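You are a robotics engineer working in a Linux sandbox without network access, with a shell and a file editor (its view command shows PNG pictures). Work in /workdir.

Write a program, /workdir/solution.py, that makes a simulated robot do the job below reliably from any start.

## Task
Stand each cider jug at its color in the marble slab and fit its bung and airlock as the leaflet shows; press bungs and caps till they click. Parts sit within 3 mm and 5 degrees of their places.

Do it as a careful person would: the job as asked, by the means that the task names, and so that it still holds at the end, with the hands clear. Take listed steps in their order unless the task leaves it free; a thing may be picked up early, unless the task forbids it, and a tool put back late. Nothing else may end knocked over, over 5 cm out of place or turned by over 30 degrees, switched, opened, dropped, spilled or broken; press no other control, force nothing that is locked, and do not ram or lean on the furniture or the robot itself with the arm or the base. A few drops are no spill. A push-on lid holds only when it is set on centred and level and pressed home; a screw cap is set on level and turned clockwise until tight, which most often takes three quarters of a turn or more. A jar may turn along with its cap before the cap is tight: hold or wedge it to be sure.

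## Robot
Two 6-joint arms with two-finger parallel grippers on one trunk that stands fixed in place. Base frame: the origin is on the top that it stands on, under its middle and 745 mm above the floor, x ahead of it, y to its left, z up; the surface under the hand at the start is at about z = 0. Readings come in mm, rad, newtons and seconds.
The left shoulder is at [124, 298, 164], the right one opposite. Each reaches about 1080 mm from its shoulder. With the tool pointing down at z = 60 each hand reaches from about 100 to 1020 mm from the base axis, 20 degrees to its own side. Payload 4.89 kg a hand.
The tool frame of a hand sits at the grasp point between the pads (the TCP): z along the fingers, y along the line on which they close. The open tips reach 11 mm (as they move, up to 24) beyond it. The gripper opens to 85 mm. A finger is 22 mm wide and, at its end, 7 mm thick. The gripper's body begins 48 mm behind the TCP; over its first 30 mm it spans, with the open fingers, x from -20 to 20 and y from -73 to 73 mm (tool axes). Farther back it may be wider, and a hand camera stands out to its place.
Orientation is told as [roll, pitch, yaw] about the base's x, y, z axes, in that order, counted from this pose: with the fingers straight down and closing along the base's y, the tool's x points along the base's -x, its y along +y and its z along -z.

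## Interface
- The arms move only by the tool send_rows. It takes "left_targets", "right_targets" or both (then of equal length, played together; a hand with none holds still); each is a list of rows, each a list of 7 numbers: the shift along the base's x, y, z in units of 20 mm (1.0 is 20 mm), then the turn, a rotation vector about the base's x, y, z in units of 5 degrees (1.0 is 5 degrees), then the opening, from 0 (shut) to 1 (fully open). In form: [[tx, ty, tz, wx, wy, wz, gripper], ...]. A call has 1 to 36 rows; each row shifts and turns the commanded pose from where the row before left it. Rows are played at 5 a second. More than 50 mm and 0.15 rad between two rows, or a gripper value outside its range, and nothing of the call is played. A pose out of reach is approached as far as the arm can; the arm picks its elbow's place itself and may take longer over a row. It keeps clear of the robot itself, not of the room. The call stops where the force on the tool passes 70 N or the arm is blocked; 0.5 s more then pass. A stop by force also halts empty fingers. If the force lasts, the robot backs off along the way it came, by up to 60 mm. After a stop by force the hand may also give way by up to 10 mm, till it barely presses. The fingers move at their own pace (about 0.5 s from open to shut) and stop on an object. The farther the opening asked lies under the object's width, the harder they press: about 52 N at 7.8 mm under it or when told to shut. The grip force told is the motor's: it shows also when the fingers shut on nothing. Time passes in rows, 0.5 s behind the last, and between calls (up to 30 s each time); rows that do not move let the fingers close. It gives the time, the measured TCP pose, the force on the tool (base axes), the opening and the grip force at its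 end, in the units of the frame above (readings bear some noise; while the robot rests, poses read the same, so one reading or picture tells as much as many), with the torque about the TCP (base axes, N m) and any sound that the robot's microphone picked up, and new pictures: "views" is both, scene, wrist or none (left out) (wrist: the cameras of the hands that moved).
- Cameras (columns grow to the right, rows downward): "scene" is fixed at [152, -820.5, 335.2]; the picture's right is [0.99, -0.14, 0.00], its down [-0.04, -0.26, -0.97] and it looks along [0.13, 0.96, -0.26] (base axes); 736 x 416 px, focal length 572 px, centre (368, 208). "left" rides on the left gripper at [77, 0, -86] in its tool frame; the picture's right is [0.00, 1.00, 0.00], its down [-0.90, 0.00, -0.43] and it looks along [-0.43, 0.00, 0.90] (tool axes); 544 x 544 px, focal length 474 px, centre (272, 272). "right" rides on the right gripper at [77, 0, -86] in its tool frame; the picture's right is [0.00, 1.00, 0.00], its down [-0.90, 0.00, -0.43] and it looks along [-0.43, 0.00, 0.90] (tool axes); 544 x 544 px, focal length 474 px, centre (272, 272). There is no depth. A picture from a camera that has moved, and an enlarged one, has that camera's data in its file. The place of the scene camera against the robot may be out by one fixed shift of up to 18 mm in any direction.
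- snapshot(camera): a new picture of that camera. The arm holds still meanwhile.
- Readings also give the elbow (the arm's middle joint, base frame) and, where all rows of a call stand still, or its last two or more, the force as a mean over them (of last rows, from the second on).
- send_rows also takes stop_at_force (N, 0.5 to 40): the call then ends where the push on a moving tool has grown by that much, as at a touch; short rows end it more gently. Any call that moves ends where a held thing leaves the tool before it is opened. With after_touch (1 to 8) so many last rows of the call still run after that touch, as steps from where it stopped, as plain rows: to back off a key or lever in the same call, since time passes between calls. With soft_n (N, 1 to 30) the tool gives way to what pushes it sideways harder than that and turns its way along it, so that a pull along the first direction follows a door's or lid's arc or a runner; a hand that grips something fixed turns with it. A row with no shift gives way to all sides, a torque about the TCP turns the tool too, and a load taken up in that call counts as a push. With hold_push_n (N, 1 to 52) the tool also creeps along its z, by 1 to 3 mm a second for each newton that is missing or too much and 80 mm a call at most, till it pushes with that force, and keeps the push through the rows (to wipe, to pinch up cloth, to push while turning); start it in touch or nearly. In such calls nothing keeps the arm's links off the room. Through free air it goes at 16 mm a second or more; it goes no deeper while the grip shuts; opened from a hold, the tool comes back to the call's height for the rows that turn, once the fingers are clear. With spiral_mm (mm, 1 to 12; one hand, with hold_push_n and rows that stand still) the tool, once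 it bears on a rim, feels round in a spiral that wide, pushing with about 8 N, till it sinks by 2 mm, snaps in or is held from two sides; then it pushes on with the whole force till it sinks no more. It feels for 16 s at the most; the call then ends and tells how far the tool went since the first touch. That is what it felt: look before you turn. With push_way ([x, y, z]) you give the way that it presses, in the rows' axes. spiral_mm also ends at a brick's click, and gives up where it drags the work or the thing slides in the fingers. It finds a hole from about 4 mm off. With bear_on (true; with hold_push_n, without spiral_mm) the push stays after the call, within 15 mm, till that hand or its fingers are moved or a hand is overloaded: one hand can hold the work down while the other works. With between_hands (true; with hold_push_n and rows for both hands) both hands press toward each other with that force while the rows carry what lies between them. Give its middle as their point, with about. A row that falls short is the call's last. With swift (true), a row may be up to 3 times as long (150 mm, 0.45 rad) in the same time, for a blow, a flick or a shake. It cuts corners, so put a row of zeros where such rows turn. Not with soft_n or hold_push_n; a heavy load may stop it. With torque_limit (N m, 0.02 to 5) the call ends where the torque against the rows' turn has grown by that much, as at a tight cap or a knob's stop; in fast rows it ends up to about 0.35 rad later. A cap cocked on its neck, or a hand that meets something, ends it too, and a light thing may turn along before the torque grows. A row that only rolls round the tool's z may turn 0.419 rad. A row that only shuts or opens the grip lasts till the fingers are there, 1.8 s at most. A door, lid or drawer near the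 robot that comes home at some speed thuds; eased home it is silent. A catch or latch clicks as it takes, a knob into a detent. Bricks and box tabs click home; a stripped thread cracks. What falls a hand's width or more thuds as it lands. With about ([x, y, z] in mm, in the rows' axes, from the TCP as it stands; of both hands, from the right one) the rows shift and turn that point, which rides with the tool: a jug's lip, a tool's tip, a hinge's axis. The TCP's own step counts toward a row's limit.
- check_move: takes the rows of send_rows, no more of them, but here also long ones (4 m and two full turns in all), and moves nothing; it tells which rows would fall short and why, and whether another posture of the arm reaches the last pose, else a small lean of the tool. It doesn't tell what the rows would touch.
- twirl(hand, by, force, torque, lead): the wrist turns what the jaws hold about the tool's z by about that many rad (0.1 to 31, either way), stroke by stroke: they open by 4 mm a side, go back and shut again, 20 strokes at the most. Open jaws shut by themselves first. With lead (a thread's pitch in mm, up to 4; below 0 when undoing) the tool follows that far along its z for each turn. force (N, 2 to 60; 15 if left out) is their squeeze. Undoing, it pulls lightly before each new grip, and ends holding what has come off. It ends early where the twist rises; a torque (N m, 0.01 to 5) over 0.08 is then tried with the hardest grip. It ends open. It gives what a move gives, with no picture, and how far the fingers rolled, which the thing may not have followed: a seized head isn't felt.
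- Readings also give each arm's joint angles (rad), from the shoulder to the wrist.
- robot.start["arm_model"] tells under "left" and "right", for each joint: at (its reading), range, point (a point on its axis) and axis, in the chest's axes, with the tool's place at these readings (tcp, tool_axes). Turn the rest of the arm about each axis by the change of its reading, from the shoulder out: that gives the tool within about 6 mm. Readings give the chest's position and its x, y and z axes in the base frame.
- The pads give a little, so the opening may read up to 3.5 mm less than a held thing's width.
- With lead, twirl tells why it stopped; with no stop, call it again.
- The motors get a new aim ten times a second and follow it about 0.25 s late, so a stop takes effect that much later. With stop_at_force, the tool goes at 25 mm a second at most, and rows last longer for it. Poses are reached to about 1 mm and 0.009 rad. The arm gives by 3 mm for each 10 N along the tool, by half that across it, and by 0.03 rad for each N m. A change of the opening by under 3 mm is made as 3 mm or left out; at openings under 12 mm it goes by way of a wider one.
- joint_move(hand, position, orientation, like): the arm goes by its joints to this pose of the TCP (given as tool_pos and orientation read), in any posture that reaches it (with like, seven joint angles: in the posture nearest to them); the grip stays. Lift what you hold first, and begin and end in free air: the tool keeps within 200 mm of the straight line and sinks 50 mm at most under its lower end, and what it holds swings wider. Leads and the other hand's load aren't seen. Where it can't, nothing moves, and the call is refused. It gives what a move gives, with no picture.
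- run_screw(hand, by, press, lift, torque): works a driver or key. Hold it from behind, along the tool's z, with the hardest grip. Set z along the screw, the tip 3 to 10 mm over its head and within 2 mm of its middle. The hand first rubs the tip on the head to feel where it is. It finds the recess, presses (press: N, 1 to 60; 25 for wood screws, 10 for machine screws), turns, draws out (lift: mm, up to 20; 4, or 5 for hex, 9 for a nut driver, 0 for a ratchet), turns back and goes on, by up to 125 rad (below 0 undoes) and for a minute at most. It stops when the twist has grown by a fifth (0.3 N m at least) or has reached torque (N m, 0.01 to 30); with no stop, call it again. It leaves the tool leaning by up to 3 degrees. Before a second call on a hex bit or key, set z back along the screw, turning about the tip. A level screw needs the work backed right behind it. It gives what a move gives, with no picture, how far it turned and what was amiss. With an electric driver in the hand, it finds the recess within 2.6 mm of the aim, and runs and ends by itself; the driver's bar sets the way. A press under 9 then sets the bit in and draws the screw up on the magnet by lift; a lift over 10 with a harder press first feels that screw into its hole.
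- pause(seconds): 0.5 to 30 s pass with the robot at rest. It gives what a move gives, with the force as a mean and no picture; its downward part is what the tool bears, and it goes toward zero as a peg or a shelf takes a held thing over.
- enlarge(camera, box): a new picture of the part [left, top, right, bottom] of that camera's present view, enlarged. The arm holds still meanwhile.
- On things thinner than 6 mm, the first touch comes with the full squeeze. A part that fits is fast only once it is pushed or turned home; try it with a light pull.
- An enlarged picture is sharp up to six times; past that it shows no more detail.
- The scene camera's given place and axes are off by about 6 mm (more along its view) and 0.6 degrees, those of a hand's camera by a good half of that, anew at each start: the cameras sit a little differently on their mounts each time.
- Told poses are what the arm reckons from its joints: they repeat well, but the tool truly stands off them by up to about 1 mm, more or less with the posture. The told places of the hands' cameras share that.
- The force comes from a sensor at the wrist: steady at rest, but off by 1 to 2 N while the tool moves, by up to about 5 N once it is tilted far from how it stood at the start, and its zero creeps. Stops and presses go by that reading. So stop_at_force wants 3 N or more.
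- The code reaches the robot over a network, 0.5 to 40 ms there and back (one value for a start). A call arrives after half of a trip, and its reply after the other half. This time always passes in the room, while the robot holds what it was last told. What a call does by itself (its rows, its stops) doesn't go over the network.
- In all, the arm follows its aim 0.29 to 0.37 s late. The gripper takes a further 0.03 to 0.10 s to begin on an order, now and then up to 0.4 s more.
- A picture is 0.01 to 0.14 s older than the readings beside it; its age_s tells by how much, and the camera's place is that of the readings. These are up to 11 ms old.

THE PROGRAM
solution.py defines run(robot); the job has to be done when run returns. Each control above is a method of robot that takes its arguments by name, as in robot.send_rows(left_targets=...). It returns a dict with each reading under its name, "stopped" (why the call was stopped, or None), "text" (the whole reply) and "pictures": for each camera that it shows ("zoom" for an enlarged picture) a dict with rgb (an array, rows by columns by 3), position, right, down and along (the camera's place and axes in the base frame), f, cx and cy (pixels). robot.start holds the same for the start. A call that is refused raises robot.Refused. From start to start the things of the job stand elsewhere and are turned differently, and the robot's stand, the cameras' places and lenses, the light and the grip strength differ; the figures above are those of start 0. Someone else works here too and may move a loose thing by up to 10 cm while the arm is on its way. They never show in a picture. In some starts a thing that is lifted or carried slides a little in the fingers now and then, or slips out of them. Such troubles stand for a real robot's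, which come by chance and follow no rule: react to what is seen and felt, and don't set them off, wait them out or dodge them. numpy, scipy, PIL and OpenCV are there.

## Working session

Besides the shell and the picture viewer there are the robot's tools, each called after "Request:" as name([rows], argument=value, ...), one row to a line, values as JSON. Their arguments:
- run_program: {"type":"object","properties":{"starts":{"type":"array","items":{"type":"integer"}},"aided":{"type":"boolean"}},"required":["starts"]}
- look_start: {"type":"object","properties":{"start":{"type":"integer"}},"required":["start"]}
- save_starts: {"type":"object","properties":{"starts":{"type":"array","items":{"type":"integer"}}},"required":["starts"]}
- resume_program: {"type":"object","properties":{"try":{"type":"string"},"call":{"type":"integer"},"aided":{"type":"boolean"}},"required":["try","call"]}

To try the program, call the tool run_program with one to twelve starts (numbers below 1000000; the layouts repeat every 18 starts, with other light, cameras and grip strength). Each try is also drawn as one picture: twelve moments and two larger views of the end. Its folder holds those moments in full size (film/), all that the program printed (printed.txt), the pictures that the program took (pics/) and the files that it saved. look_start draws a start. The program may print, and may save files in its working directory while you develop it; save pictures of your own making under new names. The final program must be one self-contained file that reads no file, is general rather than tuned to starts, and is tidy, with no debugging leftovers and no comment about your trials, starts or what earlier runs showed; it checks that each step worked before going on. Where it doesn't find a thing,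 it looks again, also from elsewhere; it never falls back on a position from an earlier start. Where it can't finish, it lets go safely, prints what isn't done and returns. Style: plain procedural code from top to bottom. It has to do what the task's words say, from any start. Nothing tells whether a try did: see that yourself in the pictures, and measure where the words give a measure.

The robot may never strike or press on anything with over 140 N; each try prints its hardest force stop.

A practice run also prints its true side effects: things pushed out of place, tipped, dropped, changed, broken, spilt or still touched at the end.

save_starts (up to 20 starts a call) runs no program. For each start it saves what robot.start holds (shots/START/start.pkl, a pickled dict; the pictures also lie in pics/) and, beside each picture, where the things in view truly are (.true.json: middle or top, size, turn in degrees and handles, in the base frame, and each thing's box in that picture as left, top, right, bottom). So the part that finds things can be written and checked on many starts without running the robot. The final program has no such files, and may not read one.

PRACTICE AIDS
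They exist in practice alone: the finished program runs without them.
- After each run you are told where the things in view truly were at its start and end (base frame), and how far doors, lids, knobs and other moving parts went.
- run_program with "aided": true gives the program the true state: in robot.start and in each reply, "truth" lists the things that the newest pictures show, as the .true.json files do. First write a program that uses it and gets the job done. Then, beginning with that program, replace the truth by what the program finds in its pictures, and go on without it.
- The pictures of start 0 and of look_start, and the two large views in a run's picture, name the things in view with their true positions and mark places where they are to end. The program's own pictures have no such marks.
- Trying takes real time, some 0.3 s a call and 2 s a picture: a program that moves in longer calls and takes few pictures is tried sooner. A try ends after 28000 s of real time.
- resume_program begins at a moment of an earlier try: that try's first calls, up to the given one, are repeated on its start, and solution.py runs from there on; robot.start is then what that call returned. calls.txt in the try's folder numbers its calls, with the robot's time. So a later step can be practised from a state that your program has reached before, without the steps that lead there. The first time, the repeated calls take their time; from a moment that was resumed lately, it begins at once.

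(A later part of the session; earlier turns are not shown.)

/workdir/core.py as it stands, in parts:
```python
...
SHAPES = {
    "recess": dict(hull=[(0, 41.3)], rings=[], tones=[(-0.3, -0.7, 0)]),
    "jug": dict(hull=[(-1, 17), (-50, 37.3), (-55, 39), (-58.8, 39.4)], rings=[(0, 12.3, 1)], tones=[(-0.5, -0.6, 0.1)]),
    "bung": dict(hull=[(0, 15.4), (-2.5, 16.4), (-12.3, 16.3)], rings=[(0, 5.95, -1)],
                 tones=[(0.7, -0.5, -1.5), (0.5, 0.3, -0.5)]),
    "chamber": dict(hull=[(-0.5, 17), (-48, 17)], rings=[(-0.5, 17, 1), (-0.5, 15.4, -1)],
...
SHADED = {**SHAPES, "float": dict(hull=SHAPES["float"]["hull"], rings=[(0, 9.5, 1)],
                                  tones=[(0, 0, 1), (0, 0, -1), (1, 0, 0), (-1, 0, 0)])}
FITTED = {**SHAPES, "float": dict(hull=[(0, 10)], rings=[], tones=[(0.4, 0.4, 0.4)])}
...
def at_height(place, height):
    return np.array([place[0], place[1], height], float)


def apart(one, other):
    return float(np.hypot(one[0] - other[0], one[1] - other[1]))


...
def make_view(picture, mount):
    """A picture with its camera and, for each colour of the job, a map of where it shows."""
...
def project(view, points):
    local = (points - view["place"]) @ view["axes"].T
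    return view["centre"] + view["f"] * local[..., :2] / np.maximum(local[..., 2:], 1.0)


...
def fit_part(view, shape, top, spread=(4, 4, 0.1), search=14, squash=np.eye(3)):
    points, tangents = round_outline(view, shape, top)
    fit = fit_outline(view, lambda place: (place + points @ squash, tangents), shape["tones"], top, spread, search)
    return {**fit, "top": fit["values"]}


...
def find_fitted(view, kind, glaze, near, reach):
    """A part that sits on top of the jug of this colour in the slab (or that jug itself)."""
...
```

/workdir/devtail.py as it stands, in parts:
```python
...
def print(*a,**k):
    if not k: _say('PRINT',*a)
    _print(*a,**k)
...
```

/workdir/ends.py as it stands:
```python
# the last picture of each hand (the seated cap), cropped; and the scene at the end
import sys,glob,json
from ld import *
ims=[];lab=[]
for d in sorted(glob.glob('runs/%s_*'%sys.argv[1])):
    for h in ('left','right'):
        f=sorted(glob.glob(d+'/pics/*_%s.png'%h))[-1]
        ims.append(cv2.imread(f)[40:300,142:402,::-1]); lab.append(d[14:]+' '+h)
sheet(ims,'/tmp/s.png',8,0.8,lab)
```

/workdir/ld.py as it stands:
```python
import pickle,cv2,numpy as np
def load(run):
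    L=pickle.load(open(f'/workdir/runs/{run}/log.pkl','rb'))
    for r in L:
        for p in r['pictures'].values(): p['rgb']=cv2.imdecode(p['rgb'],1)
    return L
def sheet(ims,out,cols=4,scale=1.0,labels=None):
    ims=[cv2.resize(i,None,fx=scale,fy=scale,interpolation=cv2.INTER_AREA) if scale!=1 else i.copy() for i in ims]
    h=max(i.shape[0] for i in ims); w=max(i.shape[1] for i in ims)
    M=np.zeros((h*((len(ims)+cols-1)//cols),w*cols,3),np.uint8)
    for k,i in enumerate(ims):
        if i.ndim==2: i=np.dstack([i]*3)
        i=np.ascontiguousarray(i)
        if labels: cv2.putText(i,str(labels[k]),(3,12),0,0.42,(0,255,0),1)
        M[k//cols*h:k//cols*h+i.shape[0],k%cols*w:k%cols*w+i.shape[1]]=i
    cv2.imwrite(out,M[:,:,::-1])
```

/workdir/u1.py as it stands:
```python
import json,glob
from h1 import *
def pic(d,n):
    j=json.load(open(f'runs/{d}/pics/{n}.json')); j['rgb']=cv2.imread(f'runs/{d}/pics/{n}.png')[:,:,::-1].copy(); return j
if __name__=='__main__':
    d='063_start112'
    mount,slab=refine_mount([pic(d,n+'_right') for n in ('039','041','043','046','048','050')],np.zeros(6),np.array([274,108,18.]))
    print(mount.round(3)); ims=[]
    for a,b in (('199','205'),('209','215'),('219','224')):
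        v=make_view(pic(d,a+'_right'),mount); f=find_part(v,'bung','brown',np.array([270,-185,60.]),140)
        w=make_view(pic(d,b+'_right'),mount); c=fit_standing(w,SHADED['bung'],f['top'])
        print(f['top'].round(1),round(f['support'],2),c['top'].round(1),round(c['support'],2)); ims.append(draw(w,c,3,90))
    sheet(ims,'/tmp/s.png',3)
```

View /tmp/s.png

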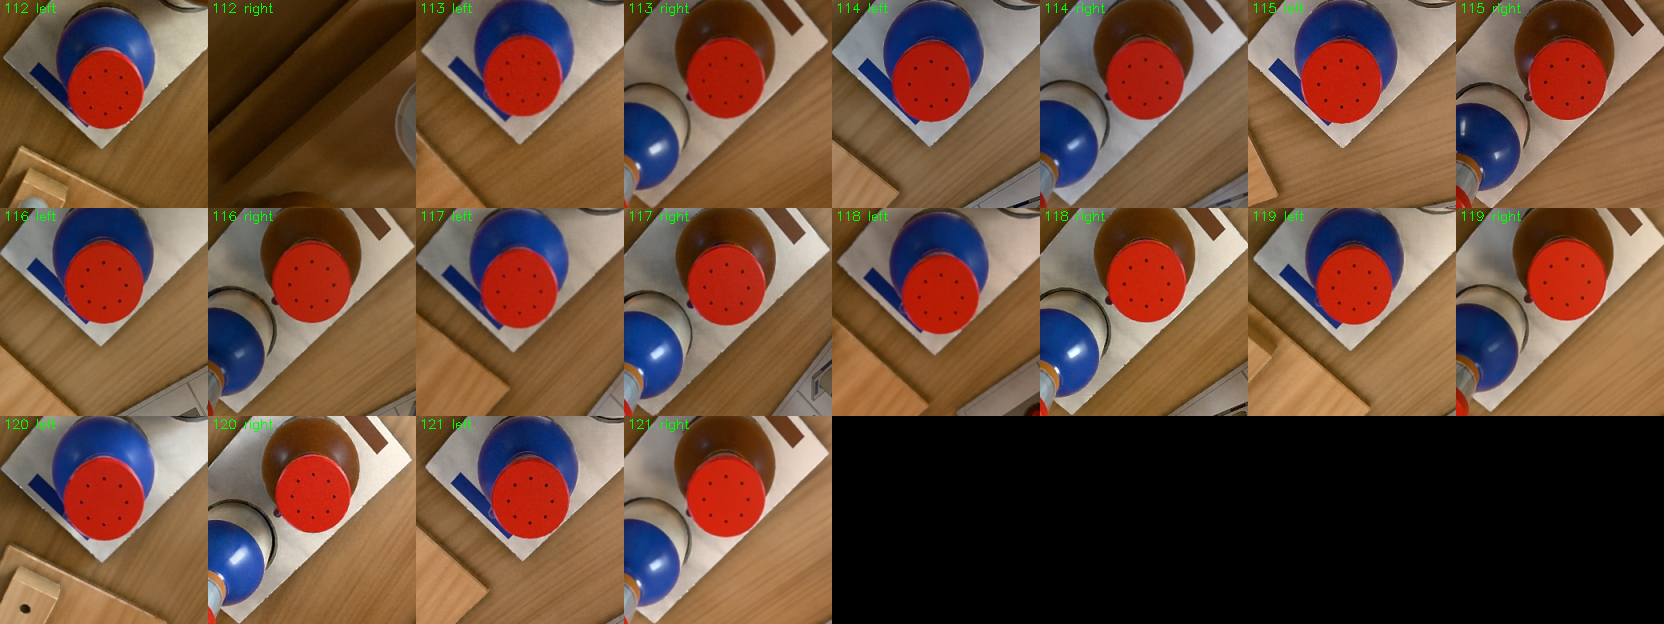

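```bash
cd /workdir && cp core.py solution.py && cp core.py core_064.py && python3 -m py_compile solution.py
```

```text
(no output)
```

Request:
run_program(starts=[112,122,123,124,125,126,127,128,129,130,131,132])

```text
start 112: the program ran to its end; ended at 524 s after 436 calls; force stops 0; side effects: none; picture: runs/064_start112/film.png
truly, at the start (base frame, mm): marble jug slab middle [274.0, 108.0, 9.0], turned -106.0 degrees; brown stoneware jug middle [370.0, -146.0, 83.0], turned -55.0 degrees; airlock chamber middle [270.0, -122.0, 55.0], turned -90.0 degrees; airlock float middle [370.0, -250.0, 31.0], turned -90.0 degrees; blue stoneware jug middle [380.0, 466.0, 83.0], turned -56.0 degrees; airlock float middle [377.0, 362.0, 31.0], turned -91.0 degrees; rubber bung middle [270.0, -185.0, 46.0], turned -90.0 degrees; airlock cap middle [275.0, -258.0, 18.0], turned -90.0 degrees; airlock cap middle [282.0, 356.0, 18.0], turned -91.0 degrees; airlock leaflet middle [594.0, 145.0, 133.0], turned -96.0 degrees; brown jug board middle [325.0, -190.0, 24.0], turned -90.0 degrees
truly, at the end (base frame, mm): marble jug slab middle [274.0, 108.0, 9.0], turned -106.0 degrees; brown stoneware jug middle [290.0, 160.0, 77.0], turned -105.0 degrees; airlock chamber middle [291.0, 161.0, 167.0], turned -109.0 degrees; blue stoneware jug middle [260.0, 55.0, 77.0], turned -105.0 degrees; airlock chamber middle [260.0, 55.0, 167.0], turned -105.0 degrees; rubber bung middle [291.0, 161.0, 146.0], turned -106.0 degrees; airlock cap middle [291.0, 161.0, 205.0], turned -106.0 degrees; rubber bung middle [260.0, 55.0, 146.0], turned -105.0 degrees; airlock cap middle [260.0, 55.0, 205.0], turned -106.0 degrees; small green t-shirt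 middle [317.0, -476.0, 32.0], its own corners (two of the hem, then the upper outer ends) [[241.0, -481.0, 2.0], [311.0, -473.0, 1.0], [370.0, -570.0, 1.0], [264.0, -406.0, 1.0]], the middle of its top edge [409.0, -502.0, 2.0], 20% lying open; blue jug board middle [334.0, 423.0, 24.0], turned -91.0 degrees
Both jugs stand in the slab with bungs and airlocks fitted.

start 122: the program ran to its end; ended at 535 s after 440 calls; force stops 0; side effects: none; picture: runs/064_start122/film.png
truly, at the start (base frame, mm): marble jug slab middle [301.0, 43.0, 9.0], turned -115.0 degrees; brown stoneware jug middle [370.0, -196.0, 83.0], turned -55.0 degrees; airlock chamber middle [270.0, -172.0, 55.0], turned -90.0 degrees; airlock float middle [370.0, -300.0, 31.0], turned -90.0 degrees; blue stoneware jug middle [373.0, 383.0, 83.0], turned -54.0 degrees; airlock chamber middle [273.0, 405.0, 55.0], turned -89.0 degrees; airlock float middle [375.0, 278.0, 31.0], turned -89.0 degrees; rubber bung middle [270.0, -235.0, 46.0], turned -90.0 degrees; airlock cap middle [275.0, -308.0, 18.0], turned -90.0 degrees; rubber bung middle [274.0, 342.0, 46.0], turned -89.0 degrees; airlock cap middle [280.0, 269.0, 18.0], turned -89.0 degrees; airlock leaflet middle [597.0, -5.0, 133.0], turned -91.0 degrees; brown jug board middle [325.0, -240.0, 24.0], turned -90.0 degrees; blue jug board middle [329.0, 338.0, 24.0], turned -89.0 degrees
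truly, at the end (base frame, mm): marble jug slab middle [301.0, 43.0, 9.0], turned -115.0 degrees; brown stoneware jug middle [323.0, 93.0, 77.0], turned -113.0 degrees; airlock chamber middle [324.0, 94.0, 167.0], turned -115.0 degrees; airlock float middle [324.0, 95.0, 182.0], turned -115.0 degrees; blue stoneware jug middle [277.0, -7.0, 77.0], turned -113.0 degrees; airlock chamber middle [278.0, -7.0, 167.0], turned -115.0 degrees; airlock float middle [277.0, -7.0, 182.0], turned -114.0 degrees; rubber bung middle [324.0, 94.0, 146.0], turned -112.0 degrees; airlock cap middle [324.0, 94.0, 205.0], turned -115.0 degrees; rubber bung middle [277.0, -7.0, 146.0], turned -115.0 degrees; airlock cap middle [278.0, -7.0, 205.0], turned -115.0 degrees; small green t-shirt middle [317.0, -526.0, 32.0], its own corners (two of the hem, then the upper outer ends) [[241.0, -531.0, 2.0], [311.0, -523.0, 1.0], [370.0, -620.0, 1.0], [264.0, -456.0, 1.0]], the middle of its top edge [409.0, -552.0, 2.0], 20% lying open; blue jug board middle [329.0, 338.0, 24.0], turned -89.0 degrees; brown jug board middle [325.0, -240.0, 24.0], turned -90.0 degrees
Both jugs stand in the slab with bungs and airlocks fitted.

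start 123: the program ran to its end; ended at 532 s after 438 calls; force stops 0; side effects: none; picture: runs/064_start123/film.png
truly, at the start (base frame, mm): marble jug slab middle [268.0, 108.0, 9.0], turned -65.0 degrees; brown stoneware jug middle [370.0, -146.0, 83.0], turned -55.0 degrees; airlock chamber middle [270.0, -122.0, 55.0], turned -90.0 degrees; airlock float middle [370.0, -250.0, 31.0], turned -90.0 degrees; blue stoneware jug middle [374.0, 438.0, 83.0], turned -61.0 degrees; airlock chamber middle [276.0, 471.0, 55.0], turned -96.0 degrees; airlock float middle [364.0, 334.0, 31.0], turned -96.0 degrees; rubber bung middle [270.0, -185.0, 46.0], turned -90.0 degrees; airlock cap middle [275.0, -258.0, 18.0], turned -90.0 degrees; rubber bung middle [270.0, 408.0, 46.0], turned -96.0 degrees; airlock cap middle [268.0, 335.0, 18.0], turned -96.0 degrees; airlock leaflet middle [576.0, 9.0, 133.0], turned -98.0 degrees; brown jug board middle [325.0, -190.0, 24.0], turned -90.0 degrees
truly, at the end (base frame, mm): marble jug slab middle [268.0, 108.0, 9.0], turned -65.0 degrees; brown stoneware jug middle [244.0, 158.0, 77.0], turned -63.0 degrees; blue stoneware jug middle [292.0, 57.0, 77.0], turned -66.0 degrees; rubber bung middle [292.0, 57.0, 146.0], turned -67.0 degrees; airlock cap middle [292.0, 57.0, 205.0], turned -65.0 degrees; small green t-shirt middle [318.0, -476.0, 32.0], its own corners (two of the hem, then the upper outer ends) [[241.0, -481.0, 2.0], [311.0, -473.0, 1.0], [370.0, -570.0, 1.0], [264.0, -406.0, 1.0]], the middle of its top edge [409.0, -501.0, 2.0], 20% lying open; blue jug board middle [324.0, 398.0, 24.0], turned -95.0 degrees
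Both jugs stand in the slab with bungs and airlocks fitted.

start 124: the program ran to its end; ended at 509 s after 433 calls; force stops 0; side effects: none; picture: runs/064_start124/film.png
truly, at the start (base frame, mm): marble jug slab middle [336.0, 52.0, 9.0], turned -58.0 degrees; brown stoneware jug middle [371.0, -198.0, 83.0], turned -59.0 degrees; airlock chamber middle [273.0, -167.0, 55.0], turned -94.0 degrees; airlock float middle [364.0, -302.0, 31.0], turned -94.0 degrees; blue stoneware jug middle [363.0, 384.0, 83.0], turned -63.0 degrees; airlock chamber middle [267.0, 421.0, 55.0], turned -98.0 degrees; airlock float middle [349.0, 281.0, 31.0], turned -98.0 degrees; rubber bung middle [268.0, -230.0, 46.0], turned -94.0 degrees; rubber bung middle [258.0, 358.0, 46.0], turned -98.0 degrees; airlock cap middle [254.0, 285.0, 18.0], turned -98.0 degrees; airlock leaflet middle [590.0, 70.0, 133.0], turned -94.0 degrees; blue jug board middle [312.0, 346.0, 24.0], turned -98.0 degrees; brown jug board middle [323.0, -239.0, 24.0], turned -94.0 degrees
truly, at the end (base frame, mm): marble jug slab middle [336.0, 52.0, 9.0], turned -58.0 degrees; brown stoneware jug middle [308.0, 97.0, 77.0], turned -57.0 degrees; airlock chamber middle [307.0, 98.0, 167.0], turned -58.0 degrees; airlock float middle [308.0, 99.0, 182.0], turned -58.0 degrees; blue stoneware jug middle [366.0, 4.0, 77.0], turned -58.0 degrees; airlock chamber middle [366.0, 5.0, 167.0], turned -58.0 degrees; airlock float middle [366.0, 5.0, 182.0], turned -58.0 degrees; rubber bung middle [307.0, 98.0, 146.0], turned -55.0 degrees; airlock cap middle [307.0, 98.0, 205.0], turned -58.0 degrees; rubber bung middle [366.0, 4.0, 146.0], turned -58.0 degrees; airlock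 cap middle [366.0, 5.0, 205.0], turned -57.0 degrees; small green t-shirt middle [317.0, -526.0, 32.0], its own corners (two of the hem, then the upper outer ends) [[241.0, -531.0, 2.0], [311.0, -523.0, 1.0], [370.0, -620.0, 1.0], [264.0, -456.0, 1.0]], the middle of its top edge [409.0, -552.0, 2.0], 20% lying open; blue jug board middle [312.0, 346.0, 24.0], turned -98.0 degrees; brown jug board middle [323.0, -239.0, 24.0], turned -94.0 degrees
Both jugs stand in the slab with bungs and airlocks fitted.

start 125: the program ran to its end; ended at 512 s after 428 calls; force stops 0; side effects: none; picture: runs/064_start125/film.png
truly, at the start (base frame, mm): marble jug slab middle [271.0, 130.0, 9.0], turned -71.0 degrees; brown stoneware jug middle [367.0, -138.0, 83.0], turned -53.0 degrees; airlock chamber middle [266.0, -118.0, 55.0], turned -88.0 degrees; airlock float middle [371.0, -242.0, 31.0], turned -88.0 degrees; blue stoneware jug middle [370.0, 454.0, 83.0], turned -55.0 degrees; airlock float middle [370.0, 350.0, 31.0], turned -90.0 degrees; rubber bung middle [269.0, -181.0, 46.0], turned -88.0 degrees; airlock cap middle [277.0, -254.0, 18.0], turned -88.0 degrees; rubber bung middle [270.0, 415.0, 46.0], turned -90.0 degrees; airlock cap middle [275.0, 342.0, 18.0], turned -90.0 degrees; airlock leaflet middle [605.0, 95.0, 133.0], turned -87.0 degrees; brown jug board middle [324.0, -184.0, 24.0], turned -88.0 degrees
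truly, at the end (base frame, mm): marble jug slab middle [271.0, 130.0, 9.0], turned -71.0 degrees; brown stoneware jug middle [254.0, 182.0, 77.0], turned -72.0 degrees; airlock chamber middle [254.0, 183.0, 167.0], turned -71.0 degrees; blue stoneware jug middle [288.0, 76.0, 77.0], turned -72.0 degrees; airlock chamber middle [289.0, 77.0, 167.0], turned -71.0 degrees; rubber bung middle [254.0, 183.0, 146.0], turned -73.0 degrees; airlock cap middle [254.0, 184.0, 205.0], turned -71.0 degrees; rubber bung middle [288.0, 77.0, 146.0], turned -72.0 degrees; airlock cap middle [289.0, 77.0, 205.0], turned -72.0 degrees; small green t-shirt middle [318.0, -476.0, 32.0], its own corners (two of the hem, then the upper outer ends) [[241.0, -481.0, 2.0], [311.0, -473.0, 1.0], [370.0, -570.0, 1.0], [264.0, -406.0, 1.0]], the middle of its top edge [409.0, -501.0, 2.0], 20% lying open; blue jug board middle [325.0, 410.0, 24.0], turned -90.0 degrees
Both jugs stand in the slab with bungs and airlocks fitted.

start 126: the program ran to its end; ended at 531 s after 439 calls; force stops 0; side effects: none; picture: runs/064_start126/film.png
truly, at the start (base frame, mm): marble jug slab middle [269.0, 53.0, 9.0], turned -85.0 degrees; brown stoneware jug middle [370.0, -196.0, 83.0], turned -55.0 degrees; airlock chamber middle [270.0, -172.0, 55.0], turned -90.0 degrees; airlock float middle [370.0, -300.0, 31.0], turned -90.0 degrees; blue stoneware jug middle [367.0, 395.0, 83.0], turned -50.0 degrees; airlock chamber middle [265.0, 410.0, 55.0], turned -85.0 degrees; airlock float middle [375.0, 291.0, 31.0], turned -85.0 degrees; rubber bung middle [270.0, -235.0, 46.0], turned -90.0 degrees; airlock cap middle [275.0, -308.0, 18.0], turned -90.0 degrees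; rubber bung middle [270.0, 348.0, 46.0], turned -85.0 degrees; airlock cap middle [281.0, 275.0, 18.0], turned -85.0 degrees; airlock leaflet middle [608.0, 93.0, 133.0], turned -86.0 degrees; brown jug board middle [325.0, -240.0, 24.0], turned -90.0 degrees; blue jug board middle [326.0, 347.0, 24.0], turned -85.0 degrees
truly, at the end (base frame, mm): marble jug slab middle [269.0, 53.0, 9.0], turned -85.0 degrees; brown stoneware jug middle [265.0, 108.0, 77.0], turned -85.0 degrees; airlock chamber middle [265.0, 109.0, 167.0], turned -85.0 degrees; airlock float middle [265.0, 109.0, 182.0], turned -86.0 degrees; blue stoneware jug middle [274.0, -2.0, 77.0], turned -87.0 degrees; airlock chamber middle [274.0, -2.0, 167.0], turned -85.0 degrees; airlock float middle [275.0, -2.0, 182.0], turned -86.0 degrees; airlock cap middle [265.0, 109.0, 205.0], turned -85.0 degrees; rubber bung middle [274.0, -1.0, 146.0], turned -87.0 degrees; airlock cap middle [274.0, -2.0, 205.0], turned -85.0 degrees; small green t-shirt middle [317.0, -526.0, 32.0], its own corners (two of the hem, then the upper outer ends) [[241.0, -531.0, 2.0], [311.0, -523.0, 1.0], [370.0, -620.0, 1.0], [264.0, -456.0, 1.0]], the middle of its top edge [409.0, -552.0, 2.0], 20% lying open; blue jug board middle [326.0, 347.0, 24.0], turned -86.0 degrees; brown jug board middle [325.0, -240.0, 24.0], turned -90.0 degrees
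Both jugs stand in the slab with bungs and airlocks fitted.

start 127: the program ran to its end; ended at 501 s after 426 calls; force stops 0; side effects: none; picture: runs/064_start127/film.png
truly, at the start (base frame, mm): marble jug slab middle [328.0, 62.0, 9.0], turned -65.0 degrees; brown stoneware jug middle [370.0, -196.0, 83.0], turned -55.0 degrees; airlock chamber middle [270.0, -172.0, 55.0], turned -90.0 degrees; airlock float middle [370.0, -300.0, 31.0], turned -90.0 degrees; blue stoneware jug middle [374.0, 387.0, 83.0], turned -57.0 degrees; airlock float middle [370.0, 282.0, 31.0], turned -92.0 degrees; rubber bung middle [270.0, -235.0, 46.0], turned -90.0 degrees; airlock cap middle [275.0, -308.0, 18.0], turned -90.0 degrees; airlock cap middle [274.0, 278.0, 18.0], turned -92.0 degrees; airlock leaflet middle [591.0, 9.0, 133.0], turned -99.0 degrees; brown jug board middle [325.0, -240.0, 24.0], turned -90.0 degrees; blue jug board middle [327.0, 344.0, 24.0], turned -92.0 degrees
truly, at the end (base frame, mm): marble jug slab middle [328.0, 62.0, 9.0], turned -65.0 degrees; brown stoneware jug middle [306.0, 112.0, 77.0], turned -65.0 degrees; blue stoneware jug middle [352.0, 11.0, 77.0], turned -66.0 degrees; airlock chamber middle [352.0, 12.0, 167.0], turned -65.0 degrees; airlock float middle [352.0, 12.0, 182.0], turned -66.0 degrees; airlock cap middle [306.0, 113.0, 205.0], turned -65.0 degrees; rubber bung middle [352.0, 12.0, 146.0], turned -67.0 degrees; airlock cap middle [352.0, 12.0, 205.0], turned -65.0 degrees; small green t-shirt middle [317.0, -526.0, 32.0], its own corners (two of the hem, then the upper outer ends) [[241.0, -531.0, 2.0], [311.0, -523.0, 1.0], [370.0, -620.0, 1.0], [264.0, -456.0, 1.0]], the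 middle of its top edge [409.0, -552.0, 2.0], 20% lying open; blue jug board middle [327.0, 344.0, 24.0], turned -92.0 degrees; brown jug board middle [325.0, -240.0, 24.0], turned -90.0 degrees
Both jugs stand in the slab with bungs and airlocks fitted.

start 128: the program ran to its end; ended at 511 s after 432 calls; force stops 1, the hardest at 70 N; side effects: none; picture: runs/064_start128/film.png
truly, at the start (base frame, mm): marble jug slab middle [270.0, 65.0, 9.0], turned -80.0 degrees; brown stoneware jug middle [375.0, -194.0, 83.0], turned -57.0 degrees; airlock chamber middle [276.0, -166.0, 55.0], turned -92.0 degrees; airlock float middle [370.0, -298.0, 31.0], turned -92.0 degrees; blue stoneware jug middle [362.0, 389.0, 83.0], turned -54.0 degrees; airlock chamber middle [261.0, 410.0, 55.0], turned -89.0 degrees; airlock float middle [364.0, 284.0, 31.0], turned -89.0 degrees; rubber bung middle [273.0, -229.0, 46.0], turned -92.0 degrees; airlock cap middle [275.0, -302.0, 18.0], turned -92.0 degrees; rubber bung middle [263.0, 347.0, 46.0], turned -89.0 degrees; airlock cap middle [269.0, 274.0, 18.0], turned -89.0 degrees; airlock leaflet middle [608.0, -68.0, 133.0], turned -89.0 degrees; blue jug board middle [318.0, 343.0, 24.0], turned -89.0 degrees; brown jug board middle [328.0, -236.0, 24.0], turned -92.0 degrees
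truly, at the end (base frame, mm): marble jug slab middle [270.0, 65.0, 9.0], turned -80.0 degrees; brown stoneware jug middle [261.0, 118.0, 77.0], turned -79.0 degrees; blue stoneware jug middle [278.0, 10.0, 77.0], turned -82.0 degrees; airlock chamber middle [279.0, 10.0, 167.0], turned -81.0 degrees; airlock float middle [279.0, 10.0, 182.0], turned -81.0 degrees; airlock cap middle [261.0, 119.0, 205.0], turned -80.0 degrees; rubber bung middle [278.0, 10.0, 146.0], turned -83.0 degrees; airlock cap middle [279.0, 10.0, 205.0], turned -81.0 degrees; small green t-shirt middle [317.0, -526.0, 32.0], its own corners (two of the hem, then the upper outer ends) [[241.0, -531.0, 2.0], [311.0, -523.0, 1.0], [370.0, -620.0, 1.0], [264.0, -456.0, 1.0]], the middle of its top edge [409.0, -552.0, 2.0], 20% lying open; brown jug board middle [328.0, -236.0, 24.0], turned -92.0 degrees
Both jugs stand in the slab with bungs and airlocks fitted.

start 129: the program ran to its end; ended at 523 s after 440 calls; force stops 0; side effects: none; picture: runs/064_start129/film.png
truly, at the start (base frame, mm): marble jug slab middle [315.0, 88.0, 9.0], turned -79.0 degrees; brown stoneware jug middle [366.0, -191.0, 83.0], turned -51.0 degrees; airlock chamber middle [264.0, -174.0, 55.0], turned -86.0 degrees; airlock float middle [373.0, -296.0, 31.0], turned -86.0 degrees; blue stoneware jug middle [367.0, 418.0, 83.0], turned -52.0 degrees; airlock chamber middle [265.0, 437.0, 55.0], turned -87.0 degrees; airlock float middle [371.0, 314.0, 31.0], turned -87.0 degrees; rubber bung middle [269.0, -237.0, 46.0], turned -86.0 degrees; airlock cap middle [278.0, -310.0, 18.0], turned -86.0 degrees; rubber bung middle [268.0, 374.0, 46.0], turned -87.0 degrees; airlock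 cap middle [277.0, 301.0, 18.0], turned -87.0 degrees; airlock leaflet middle [586.0, 59.0, 133.0], turned -101.0 degrees; blue jug board middle [324.0, 372.0, 24.0], turned -87.0 degrees; brown jug board middle [324.0, -239.0, 24.0], turned -86.0 degrees
truly, at the end (base frame, mm): marble jug slab middle [315.0, 88.0, 9.0], turned -79.0 degrees; brown stoneware jug middle [305.0, 141.0, 77.0], turned -79.0 degrees; airlock chamber middle [306.0, 142.0, 167.0], turned -79.0 degrees; blue stoneware jug middle [325.0, 32.0, 77.0], turned -80.0 degrees; airlock chamber middle [325.0, 32.0, 167.0], turned -79.0 degrees; rubber bung middle [305.0, 142.0, 146.0], turned -79.0 degrees; airlock cap middle [306.0, 143.0, 205.0], turned -78.0 degrees; rubber bung middle [324.0, 32.0, 146.0], turned -81.0 degrees; airlock cap middle [325.0, 32.0, 205.0], turned -79.0 degrees; small green t-shirt middle [317.0, -526.0, 32.0], its own corners (two of the hem, then the upper outer ends) [[241.0, -531.0, 2.0], [311.0, -523.0, 1.0], [370.0, -620.0, 1.0], [264.0, -456.0, 1.0]], the middle of its top edge [409.0, -552.0, 2.0], 20% lying open; blue jug board middle [323.0, 372.0, 24.0], turned -87.0 degrees; brown jug board middle [324.0, -239.0, 24.0], turned -86.0 degrees
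right arm, place part float - it is no longer where it was seen
Both jugs stand in the slab with bungs and airlocks fitted.

start 130: the program ran to its end; ended at 530 s after 443 calls; force stops 0; side effects: none; picture: runs/064_start130/film.png
truly, at the start (base frame, mm): marble jug slab middle [274.0, 108.0, 9.0], turned -106.0 degrees; brown stoneware jug middle [370.0, -146.0, 83.0], turned -55.0 degrees; airlock chamber middle [270.0, -122.0, 55.0], turned -90.0 degrees; airlock float middle [370.0, -250.0, 31.0], turned -90.0 degrees; blue stoneware jug middle [380.0, 466.0, 83.0], turned -56.0 degrees; airlock float middle [377.0, 362.0, 31.0], turned -91.0 degrees; rubber bung middle [270.0, -185.0, 46.0], turned -90.0 degrees; airlock cap middle [275.0, -258.0, 18.0], turned -90.0 degrees; airlock cap middle [282.0, 356.0, 18.0], turned -91.0 degrees; airlock leaflet middle [594.0, 145.0, 133.0], turned -96.0 degrees; brown jug board middle [325.0, -190.0, 24.0], turned -90.0 degrees
truly, at the end (base frame, mm): marble jug slab middle [274.0, 108.0, 9.0], turned -106.0 degrees; brown stoneware jug middle [290.0, 161.0, 77.0], turned -105.0 degrees; airlock chamber middle [291.0, 162.0, 167.0], turned -105.0 degrees; blue stoneware jug middle [259.0, 53.0, 77.0], turned -105.0 degrees; airlock chamber middle [259.0, 54.0, 167.0], turned -106.0 degrees; rubber bung middle [291.0, 162.0, 146.0], turned -105.0 degrees; airlock cap middle [291.0, 163.0, 205.0], turned -106.0 degrees; rubber bung middle [259.0, 54.0, 146.0], turned -106.0 degrees; airlock cap middle [259.0, 54.0, 205.0], turned -107.0 degrees; small green t-shirt middle [317.0, -476.0, 32.0], its own corners (two of the hem, then the upper outer ends) [[241.0, -481.0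, 2.0], [311.0, -473.0, 1.0], [370.0, -570.0, 1.0], [264.0, -406.0, 1.0]], the middle of its top edge [409.0, -502.0, 2.0], 20% lying open; blue jug board middle [334.0, 423.0, 24.0], turned -91.0 degrees
Both jugs stand in the slab with bungs and airlocks fitted.

start 131: the program ran to its end; ended at 520 s after 442 calls; force stops 0; side effects: none; picture: runs/064_start131/film.png
truly, at the start (base frame, mm): marble jug slab middle [269.0, 123.0, 9.0], turned -83.0 degrees; brown stoneware jug middle [370.0, -146.0, 83.0], turned -55.0 degrees; airlock chamber middle [270.0, -122.0, 55.0], turned -90.0 degrees; airlock float middle [370.0, -250.0, 31.0], turned -90.0 degrees; blue stoneware jug middle [379.0, 441.0, 83.0], turned -63.0 degrees; airlock chamber middle [283.0, 479.0, 55.0], turned -98.0 degrees; airlock float middle [363.0, 338.0, 31.0], turned -98.0 degrees; rubber bung middle [270.0, -185.0, 46.0], turned -90.0 degrees; airlock cap middle [275.0, -258.0, 18.0], turned -90.0 degrees; rubber bung middle [274.0, 417.0, 46.0], turned -98.0 degrees; airlock cap middle [268.0, 344.0, 18.0], turned -98.0 degrees; blue jug board middle [328.0, 404.0, 24.0], turned -98.0 degrees; airlock leaflet middle [606.0, 112.0, 133.0], turned -86.0 degrees; brown jug board middle [325.0, -190.0, 24.0], turned -90.0 degrees
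truly, at the end (base frame, mm): marble jug slab middle [269.0, 123.0, 9.0], turned -83.0 degrees; brown stoneware jug middle [261.0, 179.0, 77.0], turned -82.0 degrees; blue stoneware jug middle [275.0, 68.0, 77.0], turned -83.0 degrees; airlock cap middle [261.0, 180.0, 205.0], turned -83.0 degrees; rubber bung middle [275.0, 69.0, 146.0], turned -83.0 degrees; airlock cap middle [276.0, 68.0, 205.0], turned -83.0 degrees; small green t-shirt middle [318.0, -476.0, 32.0], its own corners (two of the hem, then the upper outer ends) [[241.0, -481.0, 2.0], [311.0, -473.0, 1.0], [370.0, -570.0, 1.0], [264.0, -406.0, 1.0]], the middle of its top edge [409.0, -501.0, 2.0], 20% lying open; blue jug board middle [328.0, 404.0, 24.0], turned -98.0 degrees
Both jugs stand in the slab with bungs and airlocks fitted.

start 132: the program ran to its end; ended at 507 s after 425 calls; force stops 0; side effects: none; picture: runs/064_start132/film.png
truly, at the start (base frame, mm): marble jug slab middle [312.0, 80.0, 9.0], turned -88.0 degrees; brown stoneware jug middle [355.0, -183.0, 83.0], turned -50.0 degrees; airlock chamber middle [253.0, -168.0, 55.0], turned -85.0 degrees; blue stoneware jug middle [379.0, 408.0, 83.0], turned -60.0 degrees; airlock chamber middle [281.0, 440.0, 55.0], turned -95.0 degrees; airlock float middle [369.0, 304.0, 31.0], turned -95.0 degrees; rubber bung middle [258.0, -231.0, 46.0], turned -85.0 degrees; rubber bung middle [275.0, 377.0, 46.0], turned -95.0 degrees; airlock cap middle [274.0, 304.0, 18.0], turned -95.0 degrees; airlock leaflet middle [581.0, 33.0, 133.0], turned -97.0 degrees; blue jug board middle [330.0, 367.0, 24.0], turned -95.0 degrees; brown jug board middle [314.0, -231.0, 24.0], turned -85.0 degrees
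truly, at the end (base frame, mm): marble jug slab middle [312.0, 80.0, 9.0], turned -88.0 degrees; brown stoneware jug middle [312.0, 136.0, 77.0], turned -88.0 degrees; airlock chamber middle [312.0, 136.0, 167.0], turned -88.0 degrees; airlock float middle [313.0, 137.0, 182.0], turned -88.0 degrees; blue stoneware jug middle [314.0, 24.0, 77.0], turned -87.0 degrees; airlock chamber middle [315.0, 25.0, 167.0], turned -88.0 degrees; airlock float middle [315.0, 25.0, 182.0], turned -88.0 degrees; rubber bung middle [312.0, 136.0, 146.0], turned -89.0 degrees; airlock cap middle [312.0, 137.0, 205.0], turned -88.0 degrees; rubber bung middle [314.0, 25.0, 146.0], turned -89.0 degrees; airlock cap middle [315.0, 25.0, 206.0], turned -88.0 degrees; small green t-shirt middle [317.0, -526.0, 32.0], its own corners (two of the hem, then the upper outer ends) [[241.0, -531.0, 2.0], [311.0, -523.0, 1.0], [370.0, -620.0, 1.0], [264.0, -456.0, 1.0]], the middle of its top edge [409.0, -552.0, 2.0], 20% lying open; blue jug board middle [330.0, 368.0, 24.0], turned -95.0 degrees; brown jug board middle [314.0, -231.0, 24.0], turned -85.0 degrees
Both jugs stand in the slab with bungs and airlocks fitted.
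```

```bash
cd /workdir; python3 ends.py 064; grep -v "s send_rows$\|s snapshot$\|s check_move$" runs/064_start128/calls.txt | head; ls runs/064_start123/film
```

```text
00_0s.png
01_29s.png
02_55s.png
03_83s.png
04_110s.png
05_138s.png
06_173s.png
07_217s.png
08_269s.png
09_351s.png
10_436s.png
11_532s.png
```

View /tmp/s.png

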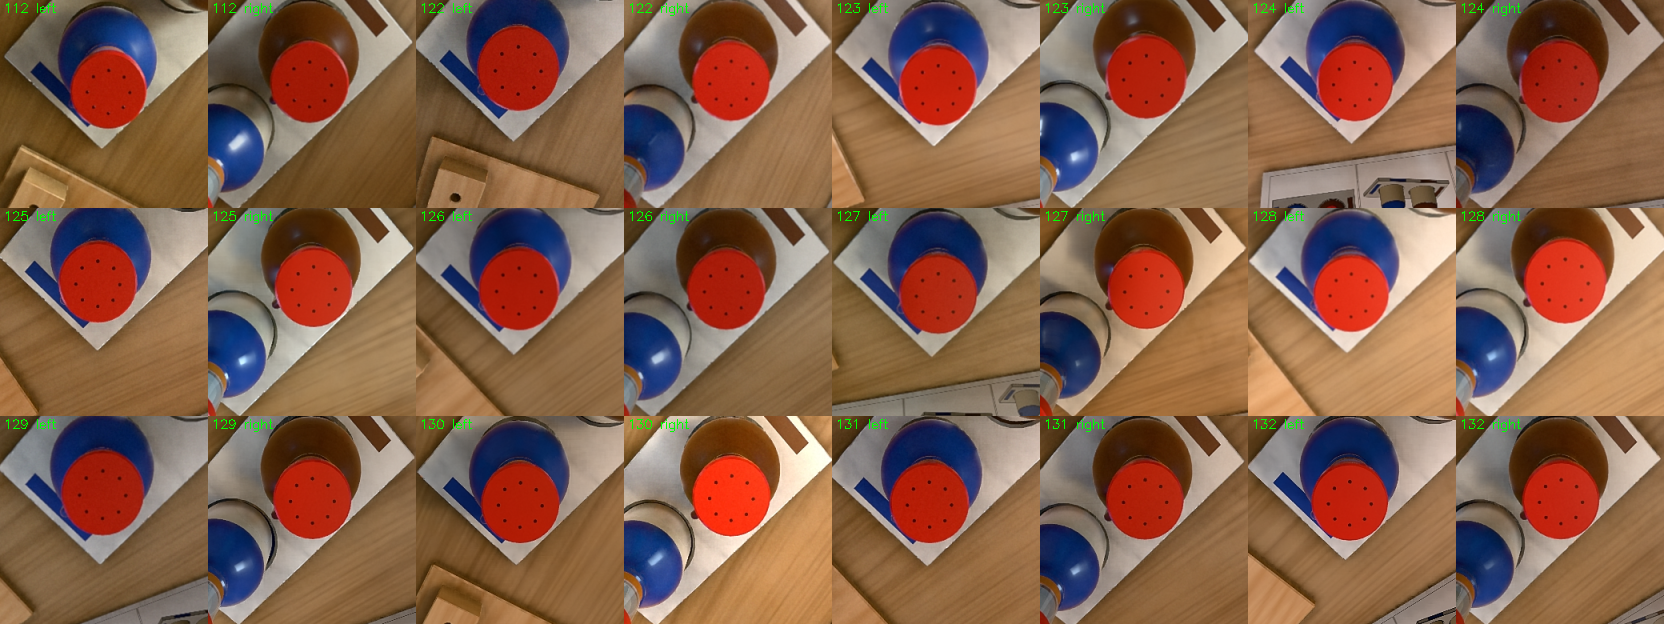

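```bash
cd /workdir && cat > ends2.py <<'EOF'
# floats in the last far picture before the cap goes on
import sys,glob
from u1 import *
ims=[];lab=[];out=[]
for d in sorted(glob.glob('runs/%s_*'%sys.argv[1])):
    for h,g in (('left','blue'),('right','brown')):
        F=[f.split('/')[-1][:-4] for f in sorted(glob.glob(d+'/pics/*_%s.png'%h))]
        v=make_view(pic(d[5:],F[-3]),np.zeros(6)); w=pic(d[5:],F[-2])
        near=at_height(np.array(w['position'])+77*at_height(np.array(w['down']),0)/np.hypot(*w['down'][:2]),208)
        c=find_fitted(v,'chamber',g,near,30)
        rim=fit_part(v,SHAPES['chamber'],c['top'],(4,4,4)); 
        fl=max((fit_part(v,FITTED['float'],rim['top']+[dx,dy,-8]) for dx in(-2,2) for dy in(-2,2)),key=lambda f:f['support']); fl=fit_part(v,SHADED['float'],fl['top'],search=5)
        out.append('%s%s %.1f(%.2f)'%(d[14:],h[0],apart(fl['top'],rim['top']),fl['support']))
        p=project(v,rim['top']).astype(int); ims.append(cv2.resize(v['picture']['rgb'][p[1]-55:p[1]+55,p[0]-55:p[0]+55],None,fx=1.5,fy=1.5)); lab.append(d[14:]+' '+h)
print('  '.join(out)); sheet(ims,'/tmp/s.png',8,1.0,lab)
EOF
python3 ends2.py 064; cat runs/064_start128/printed.txt; awk '{if(NR>1 && $2-p>0) print $1,$2-p; p=$2}' runs/064_start128/calls.txt | awk '$2>0.95&&$2<2.0' | wc -l
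```

```text
Both jugs stand in the slab with bungs and airlocks fitted.
157Traceback (most recent call last):
  File "/workdir/ends2.py", line 11, in <module>
    rim=fit_part(v,SHAPES['chamber'],c['top'],(4,4,4));
                                     ~^^^^^^^
TypeError: 'NoneType' object is not subscriptable
```

View /tmp/s.png

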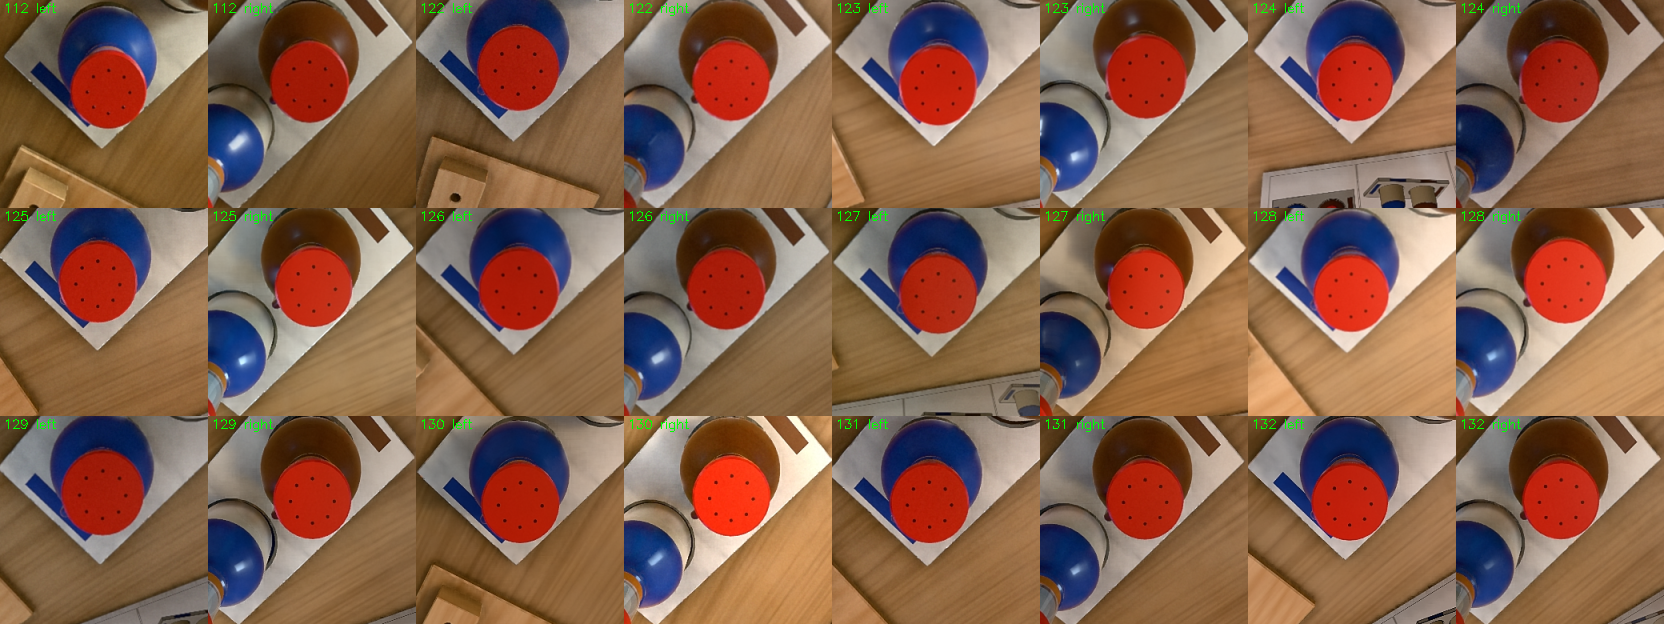

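```bash
cd /workdir; cmp core.py solution.py && cmp core_064.py solution.py && echo same; wc solution.py; ls; cat ends2.py
```

```text
same
  830  5294 41108 solution.py
__pycache__
ab.py
aided.py
aided3.py
bench.py
bench2.py
blk.py
by.py
by2.py
c1.py
c2.py
c2a.txt
c2b.txt
cap1.py
core.py
core_022.py
core_035.py
core_048.py
core_050.py
core_055.py
core_063.py
core_064.py
cs2.py
cstat.py
cy.py
devtail.py
ed.py
ends.py
ends2.py
exp_head.py
exp_tail.py
expo.py
f1.py
f2.py
fd.py
ff.py
ff2.py
ff3.py
fl.py
fset.pkl
fset.py
full.py
fy.py
fy2.py
fy3.py
gf.py
h1.py
h2.py
h3.py
head2.py
hf.py
hf2.py
hf3.py
hf4.py
hf5.py
hf6.py
j1.py
j2.pkl
j2.py
j3.py
j4.py
j5.py
j6.py
jo.py
jset.pkl
jset.py
ld.py
lib0.py
mk.sh
mkexp.py
mkexp2.py
mkset.py
mont.py
mounts.pkl
mv.py
opt1.py
opt2.py
opt3.py
pics
r8.py
rep.py
runs
set.pkl
shots
solution.py
start0
t1.py
t10.py
t1b.py
t2.py
t3.py
t4.py
t5.py
t6.py
t7.py
t8.py
t9.py
tab.py
u1.py
u2.py
u3.py
u4.py
u5.py
v0.py
v1.png
v1.py
v2.png
vis.py
vt.py
x1.py
x2.py
x3.py
x4.py
x5.py
x6.py
x7.py
x8.py
x9.py
# floats in the last far picture before the cap goes on
import sys,glob
from u1 import *
ims=[];lab=[];out=[]
for d in sorted(glob.glob('runs/%s_*'%sys.argv[1])):
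    for h,g in (('left','blue'),('right','brown')):
        F=[f.split('/')[-1][:-4] for f in sorted(glob.glob(d+'/pics/*_%s.png'%h))]
        v=make_view(pic(d[5:],F[-3]),np.zeros(6)); w=pic(d[5:],F[-2])
        near=at_height(np.array(w['position'])+77*at_height(np.array(w['down']),0)/np.hypot(*w['down'][:2]),208)
        c=find_fitted(v,'chamber',g,near,30)
        rim=fit_part(v,SHAPES['chamber'],c['top'],(4,4,4)); 
        fl=max((fit_part(v,FITTED['float'],rim['top']+[dx,dy,-8]) for dx in(-2,2) for dy in(-2,2)),key=lambda f:f['support']); fl=fit_part(v,SHADED['float'],fl['top'],search=5)
        out.append('%s%s %.1f(%.2f)'%(d[14:],h[0],apart(fl['top'],rim['top']),fl['support']))
        p=project(v,rim['top']).astype(int); ims.append(cv2.resize(v['picture']['rgb'][p[1]-55:p[1]+55,p[0]-55:p[0]+55],None,fx=1.5,fy=1.5)); lab.append(d[14:]+' '+h)
print('  '.join(out)); sheet(ims,'/tmp/s.png',8,1.0,lab)
```

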